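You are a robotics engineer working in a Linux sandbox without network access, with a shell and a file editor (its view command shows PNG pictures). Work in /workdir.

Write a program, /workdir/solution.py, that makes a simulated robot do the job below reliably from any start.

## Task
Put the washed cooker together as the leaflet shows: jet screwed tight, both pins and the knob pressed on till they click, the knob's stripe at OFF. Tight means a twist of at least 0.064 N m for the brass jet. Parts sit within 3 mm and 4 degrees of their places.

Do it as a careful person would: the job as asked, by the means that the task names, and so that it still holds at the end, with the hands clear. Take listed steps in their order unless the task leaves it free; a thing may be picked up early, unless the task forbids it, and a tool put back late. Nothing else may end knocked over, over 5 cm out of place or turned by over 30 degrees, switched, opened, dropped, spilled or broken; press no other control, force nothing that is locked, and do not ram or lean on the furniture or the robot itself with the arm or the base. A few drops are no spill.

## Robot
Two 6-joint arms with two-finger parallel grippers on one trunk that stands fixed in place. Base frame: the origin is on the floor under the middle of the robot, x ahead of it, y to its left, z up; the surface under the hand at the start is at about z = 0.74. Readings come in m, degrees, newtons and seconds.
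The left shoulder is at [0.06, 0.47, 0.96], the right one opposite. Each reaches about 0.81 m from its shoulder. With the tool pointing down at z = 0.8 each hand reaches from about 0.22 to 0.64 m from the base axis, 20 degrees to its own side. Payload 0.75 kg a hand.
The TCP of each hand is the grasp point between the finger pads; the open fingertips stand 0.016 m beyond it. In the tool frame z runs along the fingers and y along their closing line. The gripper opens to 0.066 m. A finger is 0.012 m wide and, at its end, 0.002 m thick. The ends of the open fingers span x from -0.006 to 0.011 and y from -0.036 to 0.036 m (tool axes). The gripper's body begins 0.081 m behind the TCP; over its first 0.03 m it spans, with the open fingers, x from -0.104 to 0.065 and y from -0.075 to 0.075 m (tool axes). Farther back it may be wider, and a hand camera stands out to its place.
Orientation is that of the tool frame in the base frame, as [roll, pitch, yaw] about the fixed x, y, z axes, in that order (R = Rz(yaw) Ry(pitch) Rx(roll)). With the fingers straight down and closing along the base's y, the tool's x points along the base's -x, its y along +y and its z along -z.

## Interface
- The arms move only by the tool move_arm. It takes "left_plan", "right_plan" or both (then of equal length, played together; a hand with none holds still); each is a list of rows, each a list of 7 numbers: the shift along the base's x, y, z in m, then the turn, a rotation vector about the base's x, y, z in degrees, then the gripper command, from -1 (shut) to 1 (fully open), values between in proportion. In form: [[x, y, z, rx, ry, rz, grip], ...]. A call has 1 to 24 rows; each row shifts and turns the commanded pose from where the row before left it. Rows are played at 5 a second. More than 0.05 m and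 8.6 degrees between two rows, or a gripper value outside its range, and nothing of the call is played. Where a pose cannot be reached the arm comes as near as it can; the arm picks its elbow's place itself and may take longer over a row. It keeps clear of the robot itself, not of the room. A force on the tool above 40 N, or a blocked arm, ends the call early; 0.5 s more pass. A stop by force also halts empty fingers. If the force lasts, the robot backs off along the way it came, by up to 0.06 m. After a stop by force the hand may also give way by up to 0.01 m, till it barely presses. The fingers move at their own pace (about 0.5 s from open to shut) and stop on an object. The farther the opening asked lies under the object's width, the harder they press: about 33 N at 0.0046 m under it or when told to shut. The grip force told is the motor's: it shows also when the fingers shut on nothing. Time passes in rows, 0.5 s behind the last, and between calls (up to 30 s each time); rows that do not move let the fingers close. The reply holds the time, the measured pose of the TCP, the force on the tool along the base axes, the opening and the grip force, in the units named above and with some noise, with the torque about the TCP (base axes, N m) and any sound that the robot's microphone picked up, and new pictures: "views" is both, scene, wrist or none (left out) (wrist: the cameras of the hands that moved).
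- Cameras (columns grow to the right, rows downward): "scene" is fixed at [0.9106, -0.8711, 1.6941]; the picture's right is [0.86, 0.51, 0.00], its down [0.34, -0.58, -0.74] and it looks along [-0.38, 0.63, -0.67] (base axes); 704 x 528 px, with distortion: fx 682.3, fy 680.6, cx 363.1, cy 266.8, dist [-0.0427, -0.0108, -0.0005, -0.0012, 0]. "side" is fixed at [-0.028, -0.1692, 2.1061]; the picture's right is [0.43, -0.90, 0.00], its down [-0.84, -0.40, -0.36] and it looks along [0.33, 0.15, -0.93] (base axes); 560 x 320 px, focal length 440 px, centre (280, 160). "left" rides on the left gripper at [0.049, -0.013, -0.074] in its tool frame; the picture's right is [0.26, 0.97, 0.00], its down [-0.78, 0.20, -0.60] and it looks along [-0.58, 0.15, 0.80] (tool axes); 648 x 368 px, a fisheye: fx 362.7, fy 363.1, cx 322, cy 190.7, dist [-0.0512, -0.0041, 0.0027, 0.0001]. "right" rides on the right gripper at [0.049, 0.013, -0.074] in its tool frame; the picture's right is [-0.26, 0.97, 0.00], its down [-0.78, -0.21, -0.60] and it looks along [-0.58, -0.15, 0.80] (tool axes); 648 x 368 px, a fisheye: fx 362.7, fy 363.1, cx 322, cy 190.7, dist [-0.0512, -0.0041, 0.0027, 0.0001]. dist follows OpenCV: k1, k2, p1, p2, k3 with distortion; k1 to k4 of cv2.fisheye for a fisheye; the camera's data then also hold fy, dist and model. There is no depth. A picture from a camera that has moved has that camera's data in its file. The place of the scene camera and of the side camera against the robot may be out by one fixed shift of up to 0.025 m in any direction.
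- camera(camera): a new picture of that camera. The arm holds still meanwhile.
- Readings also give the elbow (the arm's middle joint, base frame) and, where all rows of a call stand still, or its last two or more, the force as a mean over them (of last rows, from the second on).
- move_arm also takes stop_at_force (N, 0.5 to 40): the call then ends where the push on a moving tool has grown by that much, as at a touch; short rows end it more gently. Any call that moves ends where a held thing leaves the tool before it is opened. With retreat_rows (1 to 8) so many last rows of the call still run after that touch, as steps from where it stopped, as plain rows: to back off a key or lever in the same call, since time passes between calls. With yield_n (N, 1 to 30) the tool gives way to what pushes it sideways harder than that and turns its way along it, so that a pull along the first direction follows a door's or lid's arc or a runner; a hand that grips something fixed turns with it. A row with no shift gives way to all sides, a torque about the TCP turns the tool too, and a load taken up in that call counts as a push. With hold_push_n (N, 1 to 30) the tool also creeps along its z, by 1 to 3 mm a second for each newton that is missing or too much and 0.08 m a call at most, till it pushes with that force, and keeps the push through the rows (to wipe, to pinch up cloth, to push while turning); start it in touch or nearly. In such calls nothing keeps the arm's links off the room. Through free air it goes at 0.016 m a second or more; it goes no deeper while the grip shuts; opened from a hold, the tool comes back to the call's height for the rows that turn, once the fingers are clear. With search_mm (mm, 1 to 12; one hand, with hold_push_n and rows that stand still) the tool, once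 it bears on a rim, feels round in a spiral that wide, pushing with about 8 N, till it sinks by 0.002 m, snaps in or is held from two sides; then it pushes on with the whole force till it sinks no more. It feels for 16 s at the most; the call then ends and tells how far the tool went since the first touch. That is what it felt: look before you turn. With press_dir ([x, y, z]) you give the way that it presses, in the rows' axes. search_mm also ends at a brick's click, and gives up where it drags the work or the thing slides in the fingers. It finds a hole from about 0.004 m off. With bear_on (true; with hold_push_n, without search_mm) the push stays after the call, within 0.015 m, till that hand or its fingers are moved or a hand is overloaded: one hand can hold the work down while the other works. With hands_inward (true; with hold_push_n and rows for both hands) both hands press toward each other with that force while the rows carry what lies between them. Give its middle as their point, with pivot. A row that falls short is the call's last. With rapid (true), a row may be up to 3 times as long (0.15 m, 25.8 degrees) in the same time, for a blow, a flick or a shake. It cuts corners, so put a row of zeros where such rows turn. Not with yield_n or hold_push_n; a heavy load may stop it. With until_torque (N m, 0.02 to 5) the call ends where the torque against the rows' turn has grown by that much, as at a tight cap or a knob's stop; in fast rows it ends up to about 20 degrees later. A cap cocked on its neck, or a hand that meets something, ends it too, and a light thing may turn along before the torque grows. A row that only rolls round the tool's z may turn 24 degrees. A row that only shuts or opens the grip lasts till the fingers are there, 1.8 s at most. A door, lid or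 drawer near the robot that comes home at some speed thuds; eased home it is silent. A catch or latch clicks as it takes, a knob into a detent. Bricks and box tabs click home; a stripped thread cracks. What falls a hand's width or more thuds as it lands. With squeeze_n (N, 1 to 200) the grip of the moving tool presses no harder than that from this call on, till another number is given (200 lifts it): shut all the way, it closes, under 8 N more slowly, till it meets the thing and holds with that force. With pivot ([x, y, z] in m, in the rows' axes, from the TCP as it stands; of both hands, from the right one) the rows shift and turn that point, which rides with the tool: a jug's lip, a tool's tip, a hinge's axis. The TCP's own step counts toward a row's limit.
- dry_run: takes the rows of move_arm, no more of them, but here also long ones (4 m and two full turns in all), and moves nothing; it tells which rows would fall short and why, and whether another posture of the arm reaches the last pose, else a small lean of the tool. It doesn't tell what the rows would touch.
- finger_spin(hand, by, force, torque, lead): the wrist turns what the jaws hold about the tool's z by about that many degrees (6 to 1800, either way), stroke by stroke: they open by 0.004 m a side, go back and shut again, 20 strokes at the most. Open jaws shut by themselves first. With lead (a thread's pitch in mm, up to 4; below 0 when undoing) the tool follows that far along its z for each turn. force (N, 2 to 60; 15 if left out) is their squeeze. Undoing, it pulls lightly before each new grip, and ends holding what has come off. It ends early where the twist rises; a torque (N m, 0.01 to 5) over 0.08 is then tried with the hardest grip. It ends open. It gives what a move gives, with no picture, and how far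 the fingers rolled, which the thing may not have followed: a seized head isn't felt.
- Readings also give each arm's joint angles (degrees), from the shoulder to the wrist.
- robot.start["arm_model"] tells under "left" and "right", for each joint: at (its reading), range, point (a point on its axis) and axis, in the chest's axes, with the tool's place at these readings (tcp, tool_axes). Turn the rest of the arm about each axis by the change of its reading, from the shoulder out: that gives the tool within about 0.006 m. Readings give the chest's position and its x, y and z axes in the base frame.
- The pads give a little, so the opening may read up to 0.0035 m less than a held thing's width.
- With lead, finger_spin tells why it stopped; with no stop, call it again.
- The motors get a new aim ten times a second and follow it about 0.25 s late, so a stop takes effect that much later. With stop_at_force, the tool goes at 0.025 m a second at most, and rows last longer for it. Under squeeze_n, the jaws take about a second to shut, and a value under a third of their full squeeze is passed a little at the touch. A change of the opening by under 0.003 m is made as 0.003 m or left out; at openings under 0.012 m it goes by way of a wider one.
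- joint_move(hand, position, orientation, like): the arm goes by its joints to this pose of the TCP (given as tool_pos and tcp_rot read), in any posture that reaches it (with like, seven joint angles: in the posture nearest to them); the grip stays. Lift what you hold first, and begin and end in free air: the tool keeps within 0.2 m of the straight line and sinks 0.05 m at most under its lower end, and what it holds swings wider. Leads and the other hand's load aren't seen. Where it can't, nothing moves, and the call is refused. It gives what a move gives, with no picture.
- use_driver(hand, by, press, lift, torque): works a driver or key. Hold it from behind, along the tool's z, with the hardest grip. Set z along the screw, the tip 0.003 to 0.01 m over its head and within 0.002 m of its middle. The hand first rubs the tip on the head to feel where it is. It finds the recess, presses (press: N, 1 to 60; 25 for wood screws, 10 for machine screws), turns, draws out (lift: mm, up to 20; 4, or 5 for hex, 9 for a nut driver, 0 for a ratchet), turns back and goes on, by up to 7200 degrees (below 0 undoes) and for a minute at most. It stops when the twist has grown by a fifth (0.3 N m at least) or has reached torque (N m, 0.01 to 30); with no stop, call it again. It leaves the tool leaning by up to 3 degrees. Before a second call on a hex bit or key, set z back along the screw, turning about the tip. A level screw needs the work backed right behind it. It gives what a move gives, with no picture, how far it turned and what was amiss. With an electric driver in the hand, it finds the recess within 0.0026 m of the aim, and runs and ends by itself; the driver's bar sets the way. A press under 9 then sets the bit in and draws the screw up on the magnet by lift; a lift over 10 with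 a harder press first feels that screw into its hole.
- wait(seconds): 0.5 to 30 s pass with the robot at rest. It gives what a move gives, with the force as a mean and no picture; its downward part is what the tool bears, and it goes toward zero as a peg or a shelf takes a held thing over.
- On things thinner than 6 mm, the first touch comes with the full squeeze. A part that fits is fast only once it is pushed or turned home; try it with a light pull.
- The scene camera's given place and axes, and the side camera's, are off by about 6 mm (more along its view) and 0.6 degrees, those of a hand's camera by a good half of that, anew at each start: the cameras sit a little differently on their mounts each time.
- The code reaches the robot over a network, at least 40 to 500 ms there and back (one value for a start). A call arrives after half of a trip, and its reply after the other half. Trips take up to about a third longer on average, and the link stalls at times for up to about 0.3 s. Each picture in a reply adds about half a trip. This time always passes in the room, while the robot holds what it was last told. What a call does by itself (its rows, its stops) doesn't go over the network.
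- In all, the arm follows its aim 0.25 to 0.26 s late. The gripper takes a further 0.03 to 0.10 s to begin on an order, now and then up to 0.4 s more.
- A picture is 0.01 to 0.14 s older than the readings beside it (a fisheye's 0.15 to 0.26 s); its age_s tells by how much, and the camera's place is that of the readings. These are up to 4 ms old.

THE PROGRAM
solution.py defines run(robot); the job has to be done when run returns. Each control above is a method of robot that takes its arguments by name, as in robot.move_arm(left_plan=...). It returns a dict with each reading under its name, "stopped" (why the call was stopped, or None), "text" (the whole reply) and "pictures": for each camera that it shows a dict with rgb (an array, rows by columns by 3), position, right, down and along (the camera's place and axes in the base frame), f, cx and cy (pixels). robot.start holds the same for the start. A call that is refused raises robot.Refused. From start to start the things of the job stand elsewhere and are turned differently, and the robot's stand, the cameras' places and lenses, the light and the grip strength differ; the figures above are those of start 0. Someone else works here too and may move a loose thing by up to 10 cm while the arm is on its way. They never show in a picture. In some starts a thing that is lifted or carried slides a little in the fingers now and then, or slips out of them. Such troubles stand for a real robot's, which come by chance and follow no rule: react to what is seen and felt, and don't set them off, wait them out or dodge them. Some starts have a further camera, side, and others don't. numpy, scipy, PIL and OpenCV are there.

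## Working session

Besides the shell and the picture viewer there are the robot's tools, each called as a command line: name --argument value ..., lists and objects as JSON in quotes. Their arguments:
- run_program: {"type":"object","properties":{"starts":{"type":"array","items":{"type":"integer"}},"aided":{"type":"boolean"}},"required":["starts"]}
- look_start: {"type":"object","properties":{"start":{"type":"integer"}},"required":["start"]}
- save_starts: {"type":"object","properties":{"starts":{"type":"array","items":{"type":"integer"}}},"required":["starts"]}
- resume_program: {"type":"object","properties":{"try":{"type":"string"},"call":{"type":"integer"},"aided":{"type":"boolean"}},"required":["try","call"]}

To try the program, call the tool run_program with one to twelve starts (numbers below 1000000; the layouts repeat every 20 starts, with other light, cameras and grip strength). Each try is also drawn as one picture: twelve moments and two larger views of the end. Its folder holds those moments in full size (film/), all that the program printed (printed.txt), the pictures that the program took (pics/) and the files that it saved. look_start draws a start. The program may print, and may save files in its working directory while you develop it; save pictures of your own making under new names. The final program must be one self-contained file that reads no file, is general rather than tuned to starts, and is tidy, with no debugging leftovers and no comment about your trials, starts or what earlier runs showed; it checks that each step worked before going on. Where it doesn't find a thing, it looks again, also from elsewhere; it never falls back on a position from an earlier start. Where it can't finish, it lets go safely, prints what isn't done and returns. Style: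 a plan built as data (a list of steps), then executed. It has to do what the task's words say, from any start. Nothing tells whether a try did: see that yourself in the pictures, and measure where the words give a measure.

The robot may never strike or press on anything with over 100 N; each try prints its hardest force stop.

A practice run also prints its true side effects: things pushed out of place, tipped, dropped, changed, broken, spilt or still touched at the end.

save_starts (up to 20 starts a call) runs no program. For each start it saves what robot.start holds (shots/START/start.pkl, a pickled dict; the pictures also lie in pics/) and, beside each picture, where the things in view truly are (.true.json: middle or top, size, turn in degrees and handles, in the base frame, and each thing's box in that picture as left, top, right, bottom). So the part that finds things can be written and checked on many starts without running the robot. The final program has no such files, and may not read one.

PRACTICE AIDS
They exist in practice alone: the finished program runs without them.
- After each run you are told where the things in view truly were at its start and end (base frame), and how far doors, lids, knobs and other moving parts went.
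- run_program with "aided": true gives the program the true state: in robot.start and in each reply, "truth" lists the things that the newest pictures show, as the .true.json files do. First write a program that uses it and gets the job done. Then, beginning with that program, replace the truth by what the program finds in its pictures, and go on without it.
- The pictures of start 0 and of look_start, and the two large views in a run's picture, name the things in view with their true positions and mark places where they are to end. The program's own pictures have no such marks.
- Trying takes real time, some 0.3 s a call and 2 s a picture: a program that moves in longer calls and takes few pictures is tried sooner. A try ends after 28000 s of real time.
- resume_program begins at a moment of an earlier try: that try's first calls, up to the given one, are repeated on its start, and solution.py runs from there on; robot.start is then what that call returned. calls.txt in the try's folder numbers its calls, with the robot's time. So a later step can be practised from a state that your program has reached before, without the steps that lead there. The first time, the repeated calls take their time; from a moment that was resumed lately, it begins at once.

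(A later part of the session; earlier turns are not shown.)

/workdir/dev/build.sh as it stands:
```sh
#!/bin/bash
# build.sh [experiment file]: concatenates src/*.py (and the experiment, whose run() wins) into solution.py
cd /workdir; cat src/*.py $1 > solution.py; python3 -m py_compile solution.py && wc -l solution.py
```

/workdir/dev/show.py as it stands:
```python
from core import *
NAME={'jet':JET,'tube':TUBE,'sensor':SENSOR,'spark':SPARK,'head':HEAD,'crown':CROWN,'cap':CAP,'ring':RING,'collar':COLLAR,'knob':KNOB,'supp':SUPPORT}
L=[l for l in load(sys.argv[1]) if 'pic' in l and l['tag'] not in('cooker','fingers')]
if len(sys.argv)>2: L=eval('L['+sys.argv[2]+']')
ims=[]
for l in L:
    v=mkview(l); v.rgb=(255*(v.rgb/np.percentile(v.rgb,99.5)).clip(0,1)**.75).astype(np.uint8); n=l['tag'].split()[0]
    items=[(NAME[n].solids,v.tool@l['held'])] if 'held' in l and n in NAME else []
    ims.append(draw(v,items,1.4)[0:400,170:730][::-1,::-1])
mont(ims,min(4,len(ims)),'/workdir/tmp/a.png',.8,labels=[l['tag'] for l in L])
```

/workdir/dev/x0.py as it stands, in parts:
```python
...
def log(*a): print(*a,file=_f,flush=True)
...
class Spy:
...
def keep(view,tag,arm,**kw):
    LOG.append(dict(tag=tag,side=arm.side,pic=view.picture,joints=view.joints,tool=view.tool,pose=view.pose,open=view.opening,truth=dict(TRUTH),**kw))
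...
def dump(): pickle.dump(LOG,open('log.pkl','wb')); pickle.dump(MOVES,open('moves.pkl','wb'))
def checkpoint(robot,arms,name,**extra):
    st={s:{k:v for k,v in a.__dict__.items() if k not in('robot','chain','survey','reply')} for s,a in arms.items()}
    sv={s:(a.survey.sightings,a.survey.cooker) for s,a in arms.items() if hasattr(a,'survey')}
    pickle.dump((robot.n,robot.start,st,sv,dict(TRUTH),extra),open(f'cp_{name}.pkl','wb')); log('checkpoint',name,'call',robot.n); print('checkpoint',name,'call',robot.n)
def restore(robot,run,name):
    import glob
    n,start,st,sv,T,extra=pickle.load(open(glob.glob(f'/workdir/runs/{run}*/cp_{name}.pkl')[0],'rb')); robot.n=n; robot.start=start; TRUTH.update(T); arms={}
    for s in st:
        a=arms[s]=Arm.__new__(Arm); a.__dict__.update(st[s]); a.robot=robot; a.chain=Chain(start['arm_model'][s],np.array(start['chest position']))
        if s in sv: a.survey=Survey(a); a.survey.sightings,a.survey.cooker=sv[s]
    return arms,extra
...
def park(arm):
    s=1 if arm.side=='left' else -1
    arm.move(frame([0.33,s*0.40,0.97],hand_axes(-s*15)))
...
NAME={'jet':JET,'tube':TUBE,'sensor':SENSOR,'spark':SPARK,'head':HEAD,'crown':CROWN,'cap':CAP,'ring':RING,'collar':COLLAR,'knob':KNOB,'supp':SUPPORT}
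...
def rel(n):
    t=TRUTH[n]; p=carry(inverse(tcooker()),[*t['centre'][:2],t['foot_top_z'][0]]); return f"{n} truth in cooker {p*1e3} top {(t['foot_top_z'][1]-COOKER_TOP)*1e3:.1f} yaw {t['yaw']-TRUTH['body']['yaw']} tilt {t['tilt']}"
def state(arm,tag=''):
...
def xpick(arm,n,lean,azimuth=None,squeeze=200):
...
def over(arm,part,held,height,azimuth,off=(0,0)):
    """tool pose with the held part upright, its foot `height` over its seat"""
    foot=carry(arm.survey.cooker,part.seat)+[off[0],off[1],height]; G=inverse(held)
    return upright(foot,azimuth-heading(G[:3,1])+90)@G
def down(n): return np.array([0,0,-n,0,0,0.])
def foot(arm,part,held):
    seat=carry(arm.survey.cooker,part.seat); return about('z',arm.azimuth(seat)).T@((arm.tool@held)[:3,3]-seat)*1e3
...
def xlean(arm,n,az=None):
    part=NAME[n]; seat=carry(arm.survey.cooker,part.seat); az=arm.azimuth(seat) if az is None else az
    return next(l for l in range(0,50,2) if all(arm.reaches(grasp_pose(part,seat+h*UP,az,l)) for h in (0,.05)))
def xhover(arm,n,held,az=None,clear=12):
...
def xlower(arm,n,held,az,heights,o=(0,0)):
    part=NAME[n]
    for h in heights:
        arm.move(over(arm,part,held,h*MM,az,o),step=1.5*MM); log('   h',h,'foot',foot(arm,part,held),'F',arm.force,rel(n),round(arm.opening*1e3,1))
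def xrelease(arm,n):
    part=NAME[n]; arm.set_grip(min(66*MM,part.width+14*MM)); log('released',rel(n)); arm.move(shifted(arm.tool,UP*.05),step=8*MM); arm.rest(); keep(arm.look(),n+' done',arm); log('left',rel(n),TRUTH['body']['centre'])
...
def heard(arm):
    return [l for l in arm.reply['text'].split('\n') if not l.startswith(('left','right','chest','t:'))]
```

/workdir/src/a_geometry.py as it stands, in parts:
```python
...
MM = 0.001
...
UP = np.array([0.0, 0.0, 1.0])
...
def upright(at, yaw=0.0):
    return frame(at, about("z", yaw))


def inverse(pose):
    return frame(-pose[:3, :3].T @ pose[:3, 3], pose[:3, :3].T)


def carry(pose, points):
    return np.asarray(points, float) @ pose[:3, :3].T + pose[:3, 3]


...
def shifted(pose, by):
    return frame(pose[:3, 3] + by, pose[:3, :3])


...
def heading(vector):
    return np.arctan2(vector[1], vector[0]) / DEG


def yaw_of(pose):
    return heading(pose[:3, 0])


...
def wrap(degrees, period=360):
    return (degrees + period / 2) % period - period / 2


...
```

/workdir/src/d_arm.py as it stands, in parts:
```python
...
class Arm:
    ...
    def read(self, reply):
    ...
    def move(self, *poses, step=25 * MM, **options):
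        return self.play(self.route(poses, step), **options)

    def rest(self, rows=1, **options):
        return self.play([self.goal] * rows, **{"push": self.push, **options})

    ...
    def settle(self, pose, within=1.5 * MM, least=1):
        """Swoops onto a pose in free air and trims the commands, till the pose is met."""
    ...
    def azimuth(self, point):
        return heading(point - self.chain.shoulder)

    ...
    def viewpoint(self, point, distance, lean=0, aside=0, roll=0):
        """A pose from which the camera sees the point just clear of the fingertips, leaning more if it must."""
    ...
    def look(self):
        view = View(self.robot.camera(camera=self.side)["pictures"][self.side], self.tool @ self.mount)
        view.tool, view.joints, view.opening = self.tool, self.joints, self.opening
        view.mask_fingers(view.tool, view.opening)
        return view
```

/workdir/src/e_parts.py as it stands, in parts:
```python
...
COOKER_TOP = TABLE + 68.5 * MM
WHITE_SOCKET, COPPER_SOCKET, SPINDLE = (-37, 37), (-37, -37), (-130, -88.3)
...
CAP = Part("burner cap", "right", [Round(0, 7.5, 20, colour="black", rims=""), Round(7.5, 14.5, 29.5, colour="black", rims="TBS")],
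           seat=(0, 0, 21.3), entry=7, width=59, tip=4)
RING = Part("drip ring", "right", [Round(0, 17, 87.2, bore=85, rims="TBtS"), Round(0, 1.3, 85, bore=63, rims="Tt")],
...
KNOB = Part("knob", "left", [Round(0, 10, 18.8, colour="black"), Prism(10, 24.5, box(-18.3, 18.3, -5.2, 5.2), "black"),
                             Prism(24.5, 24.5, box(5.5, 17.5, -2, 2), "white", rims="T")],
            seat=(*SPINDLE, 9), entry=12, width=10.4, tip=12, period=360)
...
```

```bash
cd /workdir; cat runs/025_start0/log.txt | cut -c1-200 | grep -v "^  \[.*\(hover\|down\)" | sed 's/truth in cooker//'; python3 dev/show.py 025
```

```text
[1.  0.2 6.3] spark  [-36.7  37.4  13.5] top 45.5 yaw 182.0 tilt 0
  push 3 foot [0.8 0.3 4.4] F [ 3.  -1.2  7.9] spark  [-36.7  37.4  11.5] top 43.5 yaw 182.0 tilt 1 [] 9.0
  push 6 foot [0.8 0.3 4.1] F [ 1.7 -0.2  9.6] spark  [-36.7  37.4  11.5] top 43.5 yaw 182.0 tilt 1 [] 9.0
  call 311 {'heard': 'snap'}
  push 9 foot [0.5 0.2 0. ] F [1.5 1.1 7.1] spark  [-36.7  37.4   7.5] top 39.5 yaw 183.0 tilt 0 ['heard: snap'] 9.0
released spark  [-36.7  37.4   6.5] top 38.5 yaw 182.0 tilt 0
left spark  [-36.7  37.4   6.5] top 38.5 yaw 182.0 tilt 0 [0.495, 0.034, 0.785]
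checkpoint pins call 319
head lean 34
head azimuth 75.33717646987783 39.33717646987783
head look1 [ 0.9 -1.4 -0.4  0.1 -0.3 -0. ] 0.77
head look2 [ 0.9 -1.5  0.2  0.1 -0.3  0. ] 0.69
head look3 [-0.1 -0.4  0.4 -0.1  0.2  0. ] 0.68
  [331] closed miss [ 3.1 -0.2  0.3 -0.1 -0.4  0.2] F [-5.  -2.3  2.6] T [ 0.  1. -6.] open 46.9 32.9
  [334] lifted miss [-1.8 -0.9 -2.7 -0.4  0.3  0.2] F [-0.5 -0.7 -6. ] T [  2. -12.  -1.] open 46.9 33.2
head held [ 0.4  0.1  0.5 -0.5 -0.4  0. ] 0.59 truth [-0.6  0.2 -1.1] 1
head held [ 0.2  0.   0.5 -0.3  0.2 -0. ] 0.64 truth [-0.3  0.1  0.7] 1
cooker refit [ 0.2 -0.4  0.3 -0.2  0.   0.3] 69 0.62
checkpoint head call 339
   h 21.0 foot [ 2.2 -0.2 24. ] F [1.2 1.7 2. ] head  [ 1.3  0.4 21.5] top 45.5 yaw -26.0 tilt 1 46.8
   h 17.0 foot [ 2.3 -0.4 20.7] F [1.9 2.5 2. ] head  [ 1.3  0.4 18.5] top 42.5 yaw -26.0 tilt 1 46.8
   h 13.0 foot [ 1.7 -0.6 16.1] F [1.6 2.5 1.1] head  [ 1.3  0.4 13.5] top 38.5 yaw -26.0 tilt 1 46.8
   h 9.0 foot [ 1.5 -0.8 11.5] F [0.6 0.6 1.4] head  [1.3 0.4 8.5] top 33.5 yaw -26.0 tilt 1 46.8
   h 5.0 foot [ 1.8 -0.7  7.6] F [-0.3  1.   1.8] head  [1.3 0.4 4.5] top 29.5 yaw -26.0 tilt 1 46.8
   h 1.0 foot [ 1.6 -0.7  4.8] F [0.  2.3 2.9] head  [1.3 0.4 1.5] top 26.5 yaw -26.0 tilt 1 46.8
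   h -2.0 foot [ 1.4 -0.2  0.2] F [1.  1.8 5.1] head  [ 1.3  0.4 -1.5] top 21.5 yaw -26.0 tilt 0 46.9
   h -5.0 foot [ 1.7 -0.2  0.1] F [-3.8 -4.3  6.4] head  [ 1.3  0.4 -1.5] top 21.5 yaw -26.0 tilt 0 46.8
released head  [ 1.3  0.4 -1.5] top 21.5 yaw -26.0 tilt 0
left head  [ 0.3  0.3 -1.5] top 21.5 yaw -26.0 tilt 0 [0.495, 0.034, 0.785]
crown lean 34
crown azimuth 63.81577759225872 27.81577759225872
crown look1 [-1.8 -0.7  3.3  0.2 -1.  -0. ] 0.83
crown look2 [-1.2 -0.8  2.   0.7 -2.1 -0. ] 0.61
crown look3 [-0.  -0.8 -0.4 -0.1  0.8 -0. ] 0.52
  [364] closed miss [ 2.3 -1.4 -0.2  0.2 -0.2 -0.1] F [-4.1 -0.8  3.5] T [12. 13.  3.] open 57.0 32.6
  [367] lifted miss [-2.  -0.3 -1.3 -0.1  0.4 -0.1] F [-0.5 -0.6 -6.5] T [  1. -10.  -3.] open 57.0 33.1
crown held [-0.2 -0.8  0.1 -0.4  0.7  0. ] 0.58 truth [ 0.4 -0.1 -1.9] 0
crown held [-0.3 -1.1  0.3 -0.   0.3 -0. ] 0.57 truth [ 0.7 -0.8 -2.2] 3
cooker refit [-0.1  0.3  0.4 -0.1  0.1  0.1] 83 0.55
checkpoint crown call 372
   h 14.0 foot [ 2.9 -1.1 16.7] F [1.3 1.3 1.5] crown  [ 2.3  1.4 22.5] top 46.5 yaw -12.0 tilt 2 57.0
   h 10.0 foot [ 2.5 -1.2 12.9] F [1.9 3.9 1.8] crown  [ 2.3  0.4 18.5] top 42.5 yaw -12.0 tilt 2 57.0
   h 6.0 foot [ 2. -1. 11.] F [-0.7  1.7  3.8] crown  [ 2.3  0.4 17.5] top 40.5 yaw -12.0 tilt 1 57.0
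   h 2.0 foot [ 2.4 -0.8  4.3] F [-2.8 -2.   0.9] crown  [2.3 0.4 8.5] top 36.5 yaw -11.0 tilt 4 57.0
   h -2.0 foot [ 2.7 -0.4  4.1] F [-1.6 -1.   6.1] crown  [1.3 0.4 8.5] top 35.5 yaw -11.0 tilt 4 57.0
   h -5.0 foot [ 3.  -0.6  3.9] F [-2.4 -1.7  7.4] crown  [1.3 1.4 8.5] top 35.5 yaw -11.0 tilt 3 57.0
released crown  [1.3 0.4 9.5] top 30.5 yaw -11.0 tilt 0
left crown  [1.3 0.4 9.5] top 30.5 yaw -11.0 tilt 0 [0.495, 0.034, 0.785]
cap lean 34
cap azimuth 50.29950739893114 14.299507398931137
cap look1 [-1.6 -0.9 -0.6 -0.1 -0.   0. ] 0.79
cap look2 [ 29.9 -52.   -0.7  -0.1  -0.1  -0. ] 0.4
cap look3 [ 0.3  0.  -1.   0.   0.  -0. ] 0.03
  [398] closed miss [ 2.6 -2.9 -0.3 -0.4 -0.4 -0.2] F [-3.4 -0.4  1.9] T [-2.  1. -4.] open 0.0 23.8
  [401] lifted miss [-2.   0.7 -0.5  0.  -0.1  0.3] F [-1.1 -0.2 -4.8] T [ 1. -8.  3.] open 0.0 23.8
cap held [ 0.1 -0.8 -0.  -1.8  0.2 -0. ] 0.12 truth [ -29.3   53.9 -120.8] 0
cap held [-0.2  0.3 -0.3  0.6  1.8  0. ] 0.17 truth [ -70.2 -359.4 -101.6] 0
cooker refit [-0.1 -0.4  0.4 -0.1 -0.  -0.3] 102 0.45
checkpoint cap call 406
   h 8.0 foot [ 0.7 -0.5  9.2] F [-0.5  1.8  1.9] cap  [ -66.  -358.7  -64.5] top -49.5 yaw 4.0 tilt 0 0.0
   h 4.0 foot [ 0.7 -0.5  6.2] F [-1.3 -0.7  2.3] cap  [ -66.  -358.7  -64.5] top -49.5 yaw 4.0 tilt 0 0.0
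   h 0.0 foot [ 1.3 -0.6  4. ] F [1.9 1.3 2.4] cap  [ -66.  -358.7  -64.5] top -49.5 yaw 4.0 tilt 0 0.0
   h -2.0 foot [ 1.1 -0.7  1.7] F [1.5 2.2 3.6] cap  [ -66.  -358.7  -64.5] top -49.5 yaw 4.0 tilt 0 0.0
   h -5.0 foot [ 0.7 -0.8 -3.3] F [-1.  -1.7  2.1] cap  [ -66.  -358.7  -64.5] top -49.5 yaw 4.0 tilt 0 0.0
released cap  [ -66.  -358.7  -64.5] top -49.5 yaw 4.0 tilt 0
left cap  [ -66.  -358.7  -64.5] top -49.5 yaw 4.0 tilt 0 [0.495, 0.034, 0.785]
ring lean 36
ring azimuth 60.830773219615615 24.830773219615615
ring look1 [ 2.  -0.7 -0.4 -0.1 -0.2  0. ] 0.71
ring look2 [ 1.9 -0.5  0.7 -0.2 -0.5 -0. ] 0.64
ring look3 [ 0.2  0.   0.2 -0.1 -0.  -0. ] 0.63
  [428] closed miss [ 3.2  0.3  0.8 -0.  -0.2 -0. ] F [-4.6 -1.5  3. ] T [-11.  -7.  -6.] open 1.5 33.2
  [431] lifted miss [-1.3 -1.4 -4.3 -0.1  0.9 -0. ] F [-1.1 -0.7 -5.9] T [ 9. -1. -2.] open 1.5 33.1
ring held [-0.4 -0.3 -0.9  0.5  0.6 -0. ] 0.65 truth [-2.3 -1.5 -5.6] 2
ring held [-0.5 -0.1 -0.9  0.7  0.5 -0. ] 0.61 truth [-2.1 -1.6 -3.5] 2
cooker refit [-0.7  0.5 -0.8  0.1 -0.3 -0.2] 63 0.39
checkpoint ring call 436
   h 6.0 foot [ 1.  -0.5  6.7] F [-0.2  1.2  2.2] ring  [-1.6 -0.8  3.5] top 28.5 yaw -12.0 tilt 2 1.5
   h 2.0 foot [ 1.1 -1.6  4. ] F [-1.9 -1.7  2. ] ring  [-0.6 -1.7  1.5] top 25.5 yaw -12.0 tilt 1 1.5
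   h -2.0 foot [ 2.  -1.8  2.3] F [-0.1 -1.5  1.3] ring  [ 0.4 -1.7  1.5] top 23.5 yaw -12.0 tilt 1 1.5
   h -5.0 foot [ 2.5 -1.8 -0.3] F [-3.6 -5.   2.9] ring  [ 0.4 -0.7  1.5] top 20.5 yaw -11.0 tilt 0 1.5
released ring  [ 0.4 -0.7  1.5] top 19.5 yaw -11.0 tilt 0
left ring  [ 0.4 -0.7  1.5] top 19.5 yaw -11.0 tilt 0 [0.495, 0.034, 0.785]
checkpoint burner call 448
```

View /workdir/tmp/a.png

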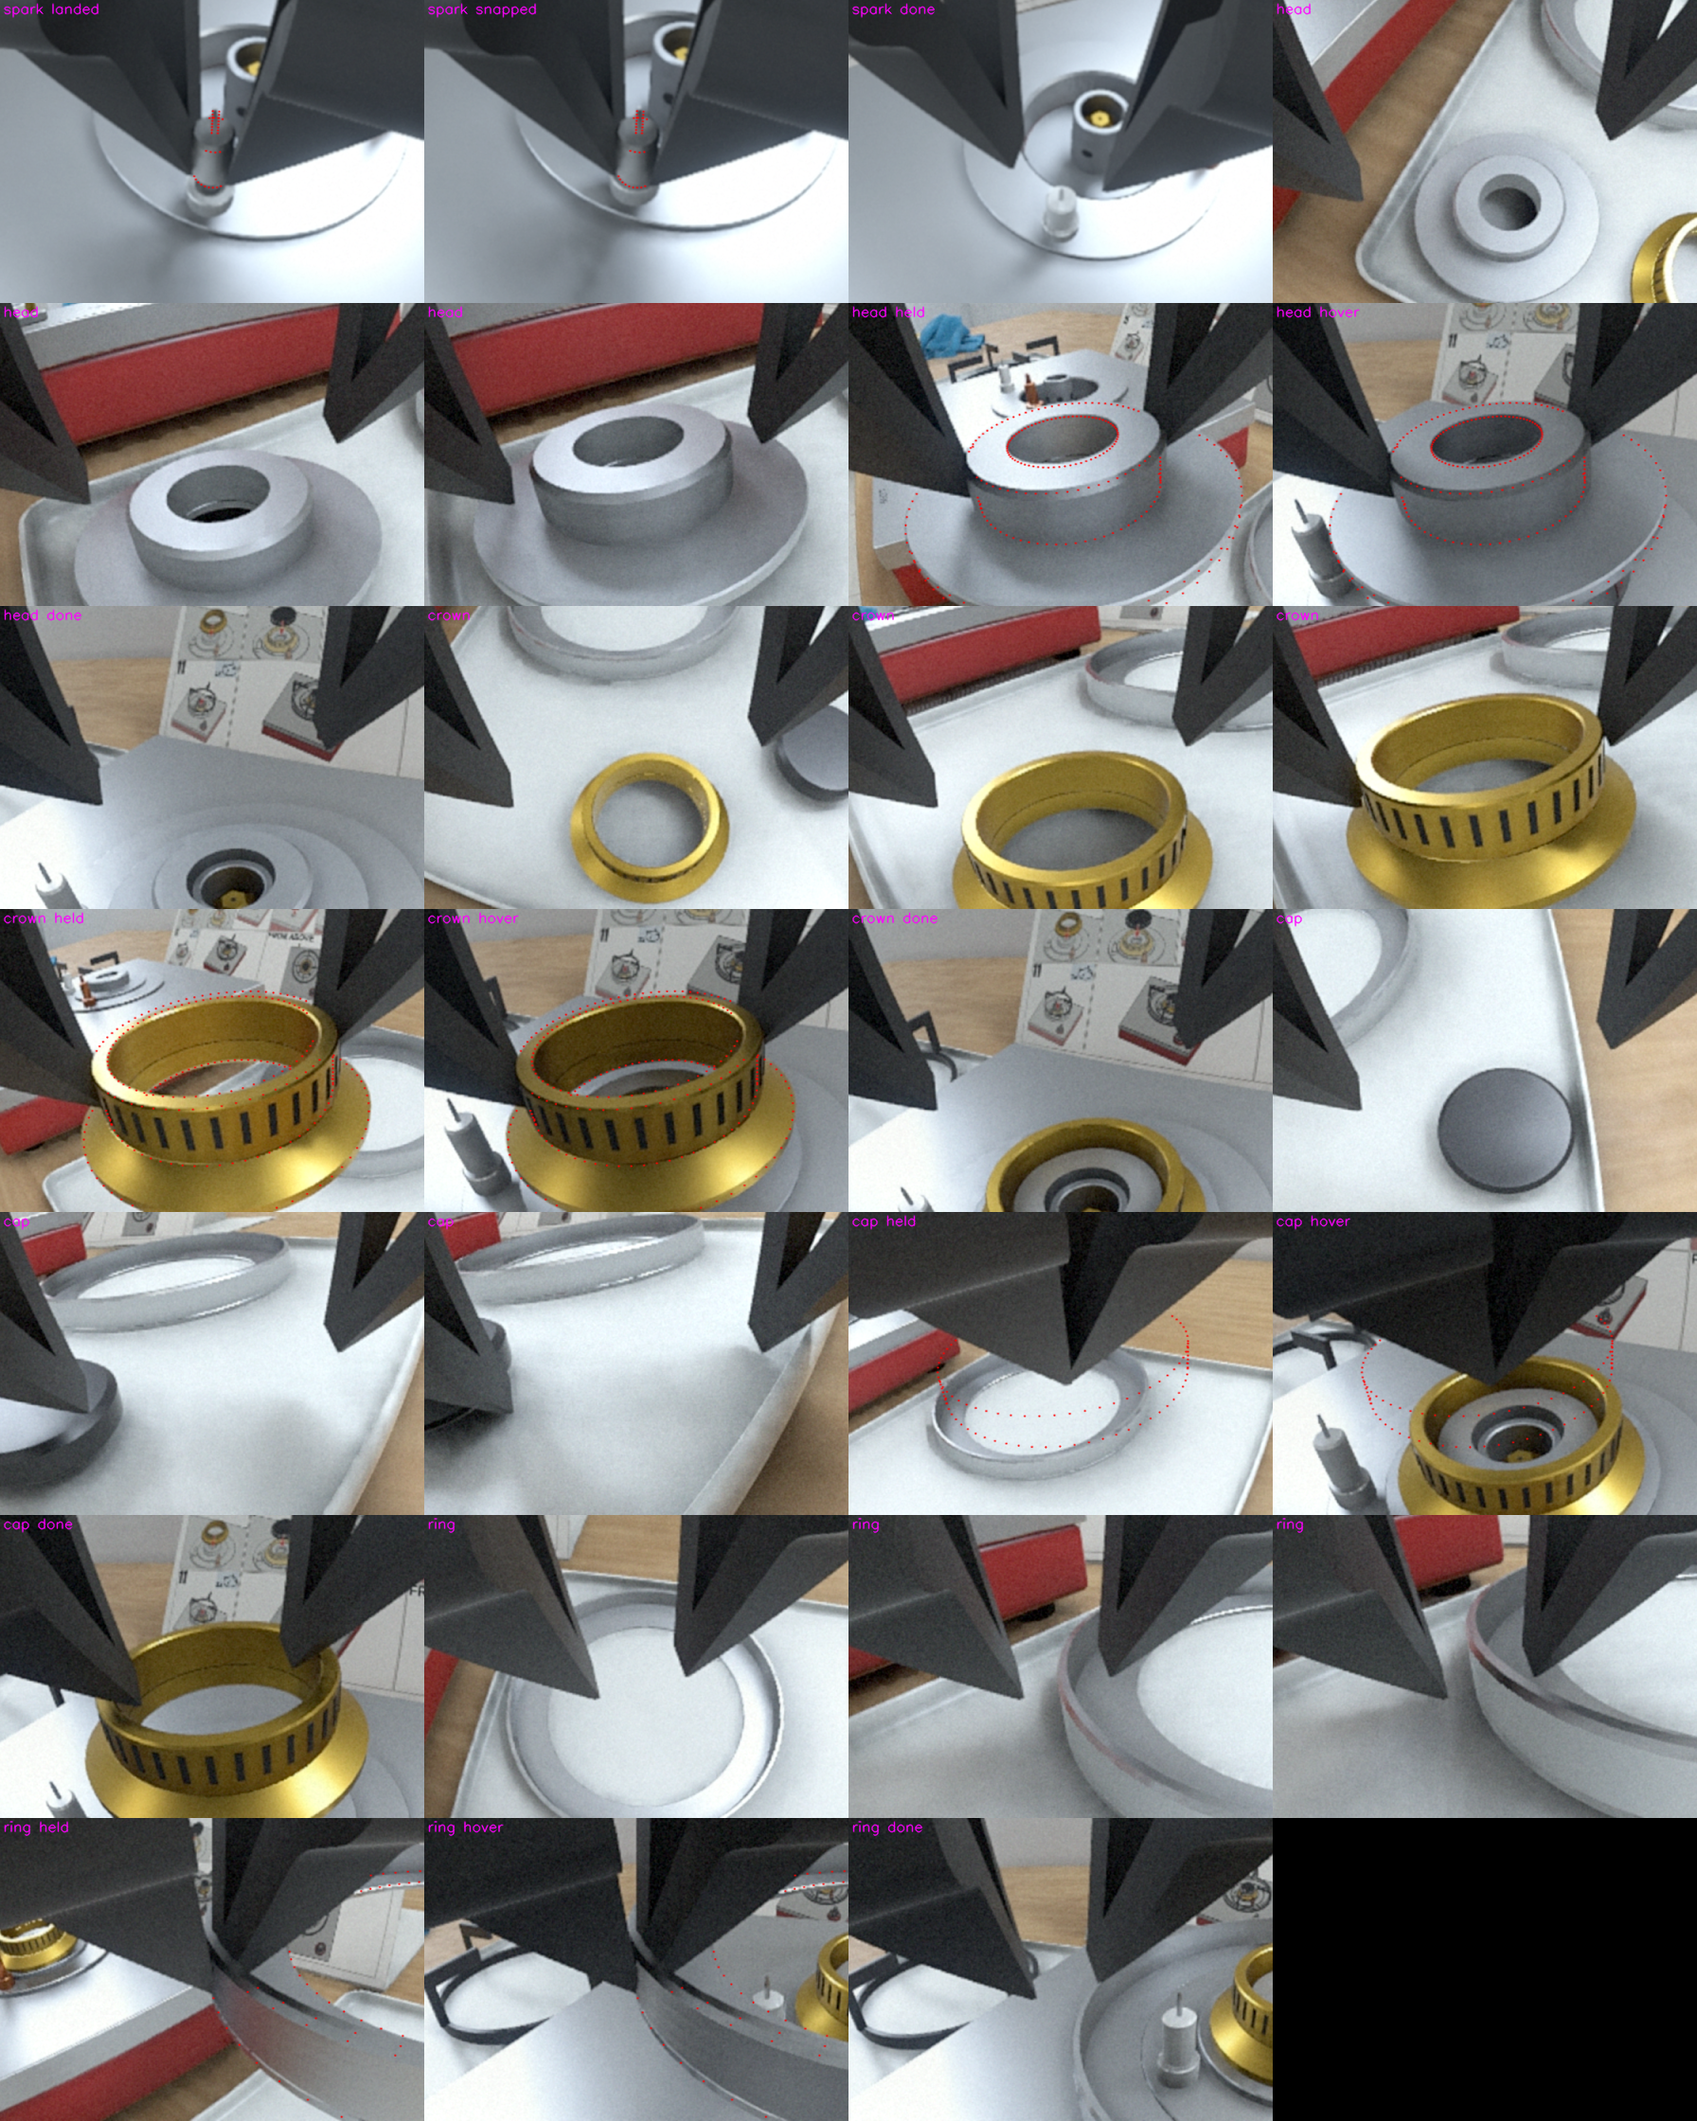

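```bash
cd /workdir/dev
python3 - <<'EOF'
s=open('x1.py').read()
s=s[:s.index('def run')]+'''def simple(robot,arms,arm,n,clear=12,az=None):
    part=NAME[n]; lean=xlean(arm,n,az); log(n,'lean',lean)
    held=xpick(arm,n,lean); az=xhover(arm,n,held,az,clear=clear); checkpoint(robot,arms,n,held=held,az=az)
    e=part.entry/MM; arm.settle(over(arm,part,held,(e+5)*MM,az),.9*MM,2)
    xlower(arm,n,held,az,np.r_[np.arange(e+1,-1,-4),-2,-4]); xrelease(arm,n); arm.move(shifted(arm.tool,UP*.03))
def run(robot):
    robot=Spy(robot)
    try:
        arms,X=restore(robot,'025','burner'); arm=arms['right']; arm.look()
        simple(robot,arms,arm,'cap'); park(arm); arm=arms['left']; C=arm.survey.cooker
        for d,l in ((.13,0),(.12,30)):
            arm.move(arm.viewpoint(carry(C,np.r_[SPINDLE,15]*MM),d,l)); arm.rest(); keep(arm.look(),'spindle',arm,cooker=C)
        simple(robot,arms,arm,'collar')
        n='knob'; held=xpick(arm,n,4); d=wrap(heading(inverse(held)[:3,1])-90); log('delta',d)
        spot=carry(arm.survey.cooker,[-.135,0,0]); yaw=0 if abs(d)<90 else 90
        T=upright(spot,yaw)@inverse(held); arm.move(shifted(T,UP*.05)); arm.move(shifted(T,UP*.012),shifted(T,-UP*.002),step=3*MM); log(rel(n)); xrelease(arm,n); arm.move(shifted(arm.tool,UP*.03)); park(arm)
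        arm=arms['right']; az=yaw_of(arm.survey.cooker); lean=xlean(arm,n,az); checkpoint(robot,arms,'relay')
        held=xpick(arm,n,lean,azimuth=yaw); d=wrap(heading(inverse(held)[:3,1])-90); log('delta',d,lean)
        az=xhover(arm,n,held,az+round(d/180)*180); checkpoint(robot,arms,'knob',held=held,az=az)
        arm.settle(over(arm,KNOB,held,16*MM,az),.9*MM,2); xlower(arm,n,held,az,(13,10,7,4,1))
        for f in (3,6,9,12,15,18,21,24,27):
            arm.move(over(arm,KNOB,held,1*MM,az),push=down(f)); log('  push',f,'foot',foot(arm,KNOB,held),'F',arm.force,rel(n),heard(arm),round(arm.opening*1e3,1))
            if heard(arm): break
        arm.rest(2,push=down(0)); xrelease(arm,n); park(arm); arm=arms['left']; checkpoint(robot,arms,'knobbed')
        az=yaw_of(arm.survey.cooker); az+=round((arm.azimuth(C[:3,3])-az)/90)*90
        simple(robot,arms,arm,'supp',30,az)
    finally: dump()
'''
open('x1.py','w').write(s)
EOF
sed -i 's/seat=(0, 0, 21.3), entry=7/seat=(0, 0, 23), entry=7/' ../src/e_parts.py
cat x0.py x1.py > /tmp/x.py; ./build.sh /tmp/x.py
```

```text
1037 solution.py
```

resume_program --try "025_start0" --call 448 --aided true

```text
start 0: the program crashed; ended at 936 s after 102 calls; force stops 0; side effects: none; picture: runs/026_start0/film.png
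truly, at the start (base frame, m): spare cooker body middle [0.495, 0.034, 0.785], turned -93.0 degrees; mixing tube middle [0.63, -0.381, 0.761], turned -91.0 degrees; burner head middle [0.415, -0.189, 0.755], turned -91.0 degrees; brass burner crown middle [0.414, -0.291, 0.754], turned -91.0 degrees; burner cap middle [0.466, -0.377, 0.751], turned -91.0 degrees; drip ring middle [0.584, -0.241, 0.753], turned -91.0 degrees; spare pan support middle [0.573, 0.329, 0.774], turned -89.0 degrees; knob collar middle [0.4, 0.415, 0.748], turned -89.0 degrees; brass jet middle [0.551, -0.38, 0.754], turned 89.0 degrees; spare cooker knob middle [0.378, 0.347, 0.756], turned -121.0 degrees; spark pin middle [0.402, 0.232, 0.765], turned 91.0 degrees; flame sensor middle [0.401, 0.272, 0.765], turned 91.0 degrees; pin block middle [0.402, 0.252, 0.75], turned -89.0 degrees; pan support tray middle [0.519, 0.329, 0.747], turned -89.0 degrees; burner tray middle [0.522, -0.277, 0.747], turned -91.0 degrees
truly, at the end (base frame, m): spare cooker body middle [0.495, 0.034, 0.785], turned -93.0 degrees; mixing tube middle [0.52, 0.032, 0.809], turned -56.0 degrees; burner head middle [0.519, 0.032, 0.818], turned -114.0 degrees; brass burner crown middle [0.519, 0.032, 0.828], turned -101.0 degrees; burner cap middle [0.52, 0.031, 0.84], turned -100.0 degrees; drip ring middle [0.52, 0.032, 0.819], turned -105.0 degrees; spare pan support middle [0.572, 0.328, 0.774], turned -89.0 degrees; knob collar middle [0.385, -0.048, 0.815], turned -102.0 degrees; spare cooker knob middle [0.385, 0.035, 0.823], turned -89.0 degrees; spark pin middle [0.485, 0.072, 0.831], turned 90.0 degrees; flame sensor middle [0.48, -0.002, 0.831], turned 24.0 degrees; pin block middle [0.398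, 0.25, 0.75], turned -91.0 degrees; pan support tray middle [0.518, 0.327, 0.747], turned -89.0 degrees; burner tray middle [0.522, -0.277, 0.747], turned -91.0 degrees
checkpoint cap call 469
checkpoint collar call 509
checkpoint relay call 547
Traceback (most recent call last):
  File "solution.py", line 1028, in run
    held=xpick(arm,n,lean,azimuth=yaw); d=wrap(heading(inverse(held)[:3,1])-90); log('delta',d,lean)
  File "solution.py", line 936, in xpick
    arm.move(shifted(H,UP*.025)); arm.settle(H,1*MM); state(arm,'hover'); v2=arm.look()
    ~~~~~~~~^^^^^^^^^^^^^^^^^^^^
  File "solution.py", line 585, in move
    return self.play(self.route(poses, step), **options)
                     ~~~~~~~~~~^^^^^^^^^^^^^
  File "solution.py", line 571, in route
    raise Trouble(f"the {self.side} arm cannot reach {np.round(pose[:3, 3], 3)}")
<run_path>.Trouble: the right arm cannot reach [0.4 0.  0.9]
```

```bash
cd /workdir; cat runs/026_start0/log.txt | cut -c1-200 | grep -v "^  \[.*\(hover\|down\)" | sed 's/truth in cooker//'; python3 dev/show.py 026
```

```text
cap lean 34
cap azimuth 58.79245215985566 22.792452159855653
cap look1 [ 0.7 -0.4 -1.  -0.   0.  -0. ] 0.85
cap look2 [ 0.8 -0.5 -0.7  0.5 -0.5 -0. ] 0.71
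cap look3 [-0.7 -1.2  1.  -0.1  0.   0. ] 0.64
  [461] closed miss [ 3.4 -1.9  0.4 -0.3 -0.3 -0.2] F [-3.5 -0.5  2.2] T [-7. -3. -5.] open 57.7 32.7
  [464] lifted miss [-2.   0.7  0.5  0.2  0.5  0.2] F [-0.3 -0.5 -6.1] T [ 1. -7. -1.] open 57.7 33.3
cap held [-0.7 -1.5  0.8  0.1 -0.1 -0. ] 0.82 truth [-1.5 -1.2 -0.1] 1
cap held [-0.8 -1.4  0.7 -0.  -0.4 -0. ] 0.74 truth [-1.1 -2.3  0.9] 2
cooker refit [-0.1  0.2  0.8 -0.2 -0.1 -0.2] 110 0.44
checkpoint cap call 469
   h 8.0 foot [ 0.8 -0.6  8. ] F [-5.5 -4.6  0.8] cap  [-0.6 -1.7 32.5] top 48.5 yaw -7.0 tilt 1 57.7
   h 4.0 foot [ 1.7 -0.6  6. ] F [0.  0.8 1.4] cap  [-0.6 -1.7 30.5] top 46.5 yaw -7.0 tilt 1 57.7
   h 0.0 foot [ 0.9 -0.4  0.4] F [-1.9 -1.9  1.5] cap  [-0.6 -1.7 25.5] top 41.5 yaw -7.0 tilt 1 57.7
   h -2.0 foot [ 1.6 -0.5 -0.1] F [1.3 2.6 1.3] cap  [ 0.4 -0.7 25.5] top 40.5 yaw -7.0 tilt 0 57.7
   h -4.0 foot [ 1.8 -0.8 -1. ] F [-4.6 -4.6  2.9] cap  [ 0.4 -1.7 24.5] top 39.5 yaw -7.0 tilt 0 57.7
released cap  [ 0.4 -1.7 24.5] top 39.5 yaw -7.0 tilt 0
left cap  [ 0.4 -1.7 24.5] top 39.5 yaw -7.0 tilt 0 [0.495, 0.034, 0.785]
collar lean 14
collar azimuth 312.4720804319717 -11.527919568028329
collar look1 [ 3.4  1.  -1.4 -0.   0.1 -0. ] 0.7
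collar look2 [ 3.4  0.9 -0.7 -0.3 -0.1 -0. ] 0.6
collar look3 [ 0.3 -0.   0.1 -0.3 -0.3  0. ] 0.51
  [501] closed miss [ 2.  -1.   0.9  0.1 -0.5  0.1] F [-2.8  1.   6.2] T [8. 4. 2.] open 47.3 32.8
  [504] lifted miss [-0.8 -1.3  1.1 -0.3  0.2 -0.1] F [ 0.2  0.9 -4.2] T [-2. -9. -5.] open 47.3 33.0
collar held [ 0.5 -0.5  1.3  0.9  2.2  0. ] 0.51 truth [-2.  -0.1  0.7] 1
collar held [ 0.8 -1.2 -4.1 -5.1 -1.8 -0. ] 0.58 truth [ 1.2 -0.3 -5.9] 7
cooker refit [ 0.2 -0.3 -1.   0.1 -0.2 -0.2] 99 0.4
checkpoint collar call 509
   h 22.0 foot [-0.8 -0.9 21.7] F [-2.5  7.2  0.3] collar  [-130.2  -88.6   15.5] top 33.5 yaw -10.0 tilt 7 47.2
   h 18.0 foot [-0.1 -1.3 19.4] F [-0.2 -0.2  2.2] collar  [-130.2  -89.6   13.5] top 31.5 yaw -10.0 tilt 8 47.3
   h 14.0 foot [ 0.3 -1.  15.3] F [ 0.3 -0.5  3.6] collar  [-130.2  -89.6    8.5] top 27.5 yaw -10.0 tilt 8 47.3
   h 10.0 foot [ 0.3 -1.3 11.5] F [ 0.6 -0.5  1.8] collar  [-130.2  -89.6    5.5] top 23.5 yaw -10.0 tilt 8 47.2
   h 6.0 foot [ 0.5 -1.3  9.7] F [ 1.  -3.6  6. ] collar  [-130.2  -89.6    3.5] top 21.5 yaw -10.0 tilt 8 47.3
   h 2.0 foot [ 0.9 -1.   8. ] F [-0.2  1.4  7.1] collar  [-130.2  -89.6    5.5] top 17.5 yaw -10.0 tilt 2 47.3
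   h -2.0 foot [ 1.5 -1.   6.4] F [-0.2  2.1  7.3] collar  [-129.2  -89.6    3.5] top 17.5 yaw -10.0 tilt 4 47.3
   h -4.0 foot [ 2.  -0.8  5. ] F [-1.8  1.7  9.2] collar  [-129.1  -90.6   -0.5] top 19.5 yaw -10.0 tilt 9 47.3
released collar  [-130.3  -87.6    1.5] top 10.5 yaw -9.0 tilt 0
left collar  [-130.3  -87.6    1.5] top 10.5 yaw -9.0 tilt 0 [0.495, 0.034, 0.785]
knob azimuth -32.80152337880651 -23.638172565460025
knob look1 [ 2.  -0.3 -0.3 -0.4  0.2 -0.3] 0.71
knob look2 [ 2.3 -0.4 -0.1 -0.9  0.4 -0.8] 0.69
knob look3 [ 0.1 -0.  -0.2 -0.1 -0.  -0. ] 0.66
  [535] closed miss [ 0.6 -0.8  0.9 -0.  -0.3 -0.5] F [1.3 0.2 3.5] T [8. 7. 6.] open 10.8 32.9
  [538] lifted miss [-2.2  0.   0.7  0.3 -0.1 -0.6] F [ 0.9 -0.3 -3.9] T [-2.  3. -7.] open 10.8 33.1
knob held [ 0.8 -0.4  0.  -0.2 -0.2 -1.7] 0.7 truth [-0.2 -0.3  0.2] 0
delta 0.10774656881903866
knob  [-134.8   -1.8    1.5] top 27.5 yaw 4.0 tilt 1
released knob  [-133.6   -5.7    1.5] top 26.5 yaw 5.0 tilt 0
left knob  [-134.6   -4.8    1.5] top 26.5 yaw 4.0 tilt 0 [0.495, 0.034, 0.785]
checkpoint relay call 547
knob azimuth 0 57.98966575065662
knob look1 [ 0.8 -0.4 -1.  -0.  -0.1  1.2] 0.75
```

View /workdir/tmp/a.png

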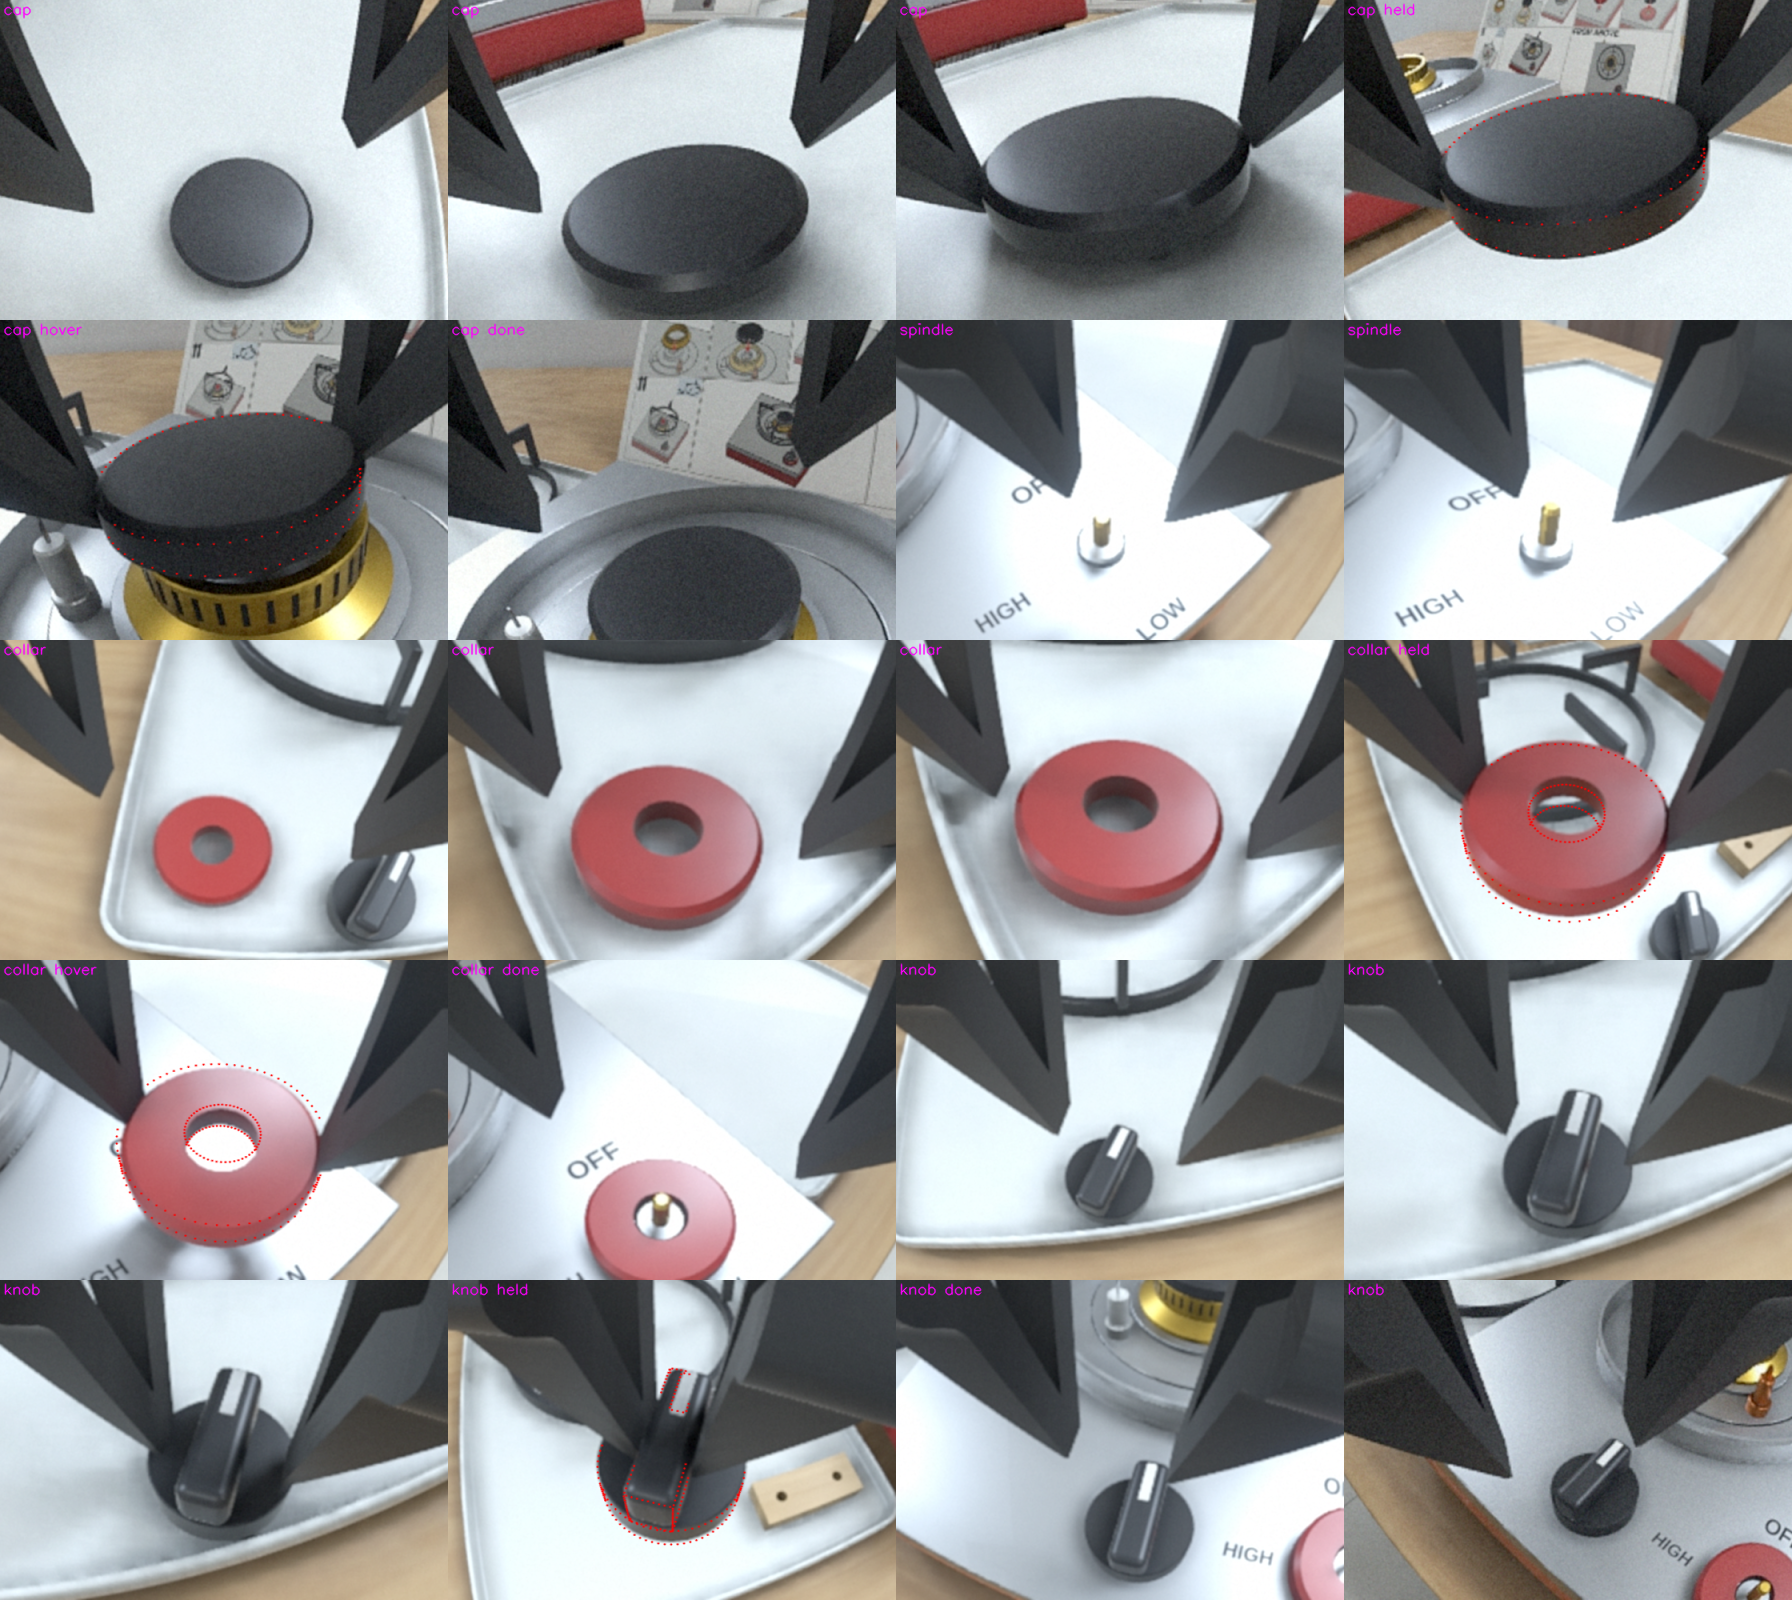

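```bash
cd /workdir/dev; python3 - <<'EOF'
s=open('x1.py').read()
a=s.index("        arms,X=restore"); b=s.index("        held=xpick(arm,n,lean,azimuth=yaw)")
s=s[:a]+"        arms,X=restore(robot,'026','relay'); arm=arms['right']; arm.look(); n='knob'; yaw=0; az=yaw_of(arm.survey.cooker); lean=20; C=arms['left'].survey.cooker\n"+s[b:]
s=s.replace("lean=xlean(arm,n,az); log","lean=xlean(arm,n,az)+6; log")
open('x1.py','w').write(s)
EOF
cat x0.py x1.py > /tmp/x.py; ./build.sh /tmp/x.py
```

```text
1029 solution.py
```

resume_program --try "026_start0" --call 547 --aided true

```text
start 0: the program ran to its end; ended at 1036 s after 72 calls; force stops 0; side effects: none; picture: runs/027_start0/film.png
truly, at the start (base frame, m): spare cooker body middle [0.495, 0.034, 0.785], turned -93.0 degrees; mixing tube middle [0.63, -0.381, 0.761], turned -91.0 degrees; burner head middle [0.415, -0.189, 0.755], turned -91.0 degrees; brass burner crown middle [0.414, -0.291, 0.754], turned -91.0 degrees; burner cap middle [0.466, -0.377, 0.751], turned -91.0 degrees; drip ring middle [0.584, -0.241, 0.753], turned -91.0 degrees; spare pan support middle [0.573, 0.329, 0.774], turned -89.0 degrees; knob collar middle [0.4, 0.415, 0.748], turned -89.0 degrees; brass jet middle [0.551, -0.38, 0.754], turned 89.0 degrees; spare cooker knob middle [0.378, 0.347, 0.756], turned -121.0 degrees; spark pin middle [0.402, 0.232, 0.765], turned 91.0 degrees; flame sensor middle [0.401, 0.272, 0.765], turned 91.0 degrees; pin block middle [0.402, 0.252, 0.75], turned -89.0 degrees; pan support tray middle [0.519, 0.329, 0.747], turned -89.0 degrees; burner tray middle [0.522, -0.277, 0.747], turned -91.0 degrees
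truly, at the end (base frame, m): spare cooker body middle [0.495, 0.034, 0.785], turned -93.0 degrees; burner head middle [0.519, 0.032, 0.818], turned -114.0 degrees; brass burner crown middle [0.519, 0.032, 0.828], turned -101.0 degrees; burner cap middle [0.52, 0.031, 0.84], turned -100.0 degrees; drip ring middle [0.52, 0.032, 0.819], turned -105.0 degrees; spare pan support middle [0.521, 0.031, 0.84], turned -94.0 degrees; knob collar middle [0.385, -0.048, 0.815], turned -101.0 degrees; spare cooker knob middle [0.385, -0.048, 0.832], turned -95.0 degrees; spark pin middle [0.485, 0.072, 0.831], turned 90.0 degrees; flame sensor middle [0.48, -0.002, 0.831], turned 24.0 degrees; pin block middle [0.398, 0.25, 0.75], turned -91.0 degrees; burner tray middle [0.522, -0.277, 0.747], turned -91.0 degrees; cooker leaflet middle [0.81, 0.049, 0.873], turned -92.0 degrees; pan support tray middle [0.518, 0.327, 0.747], turned -89.0 degrees
checkpoint knob call 567
checkpoint knobbed call 583
checkpoint supp call 602
```

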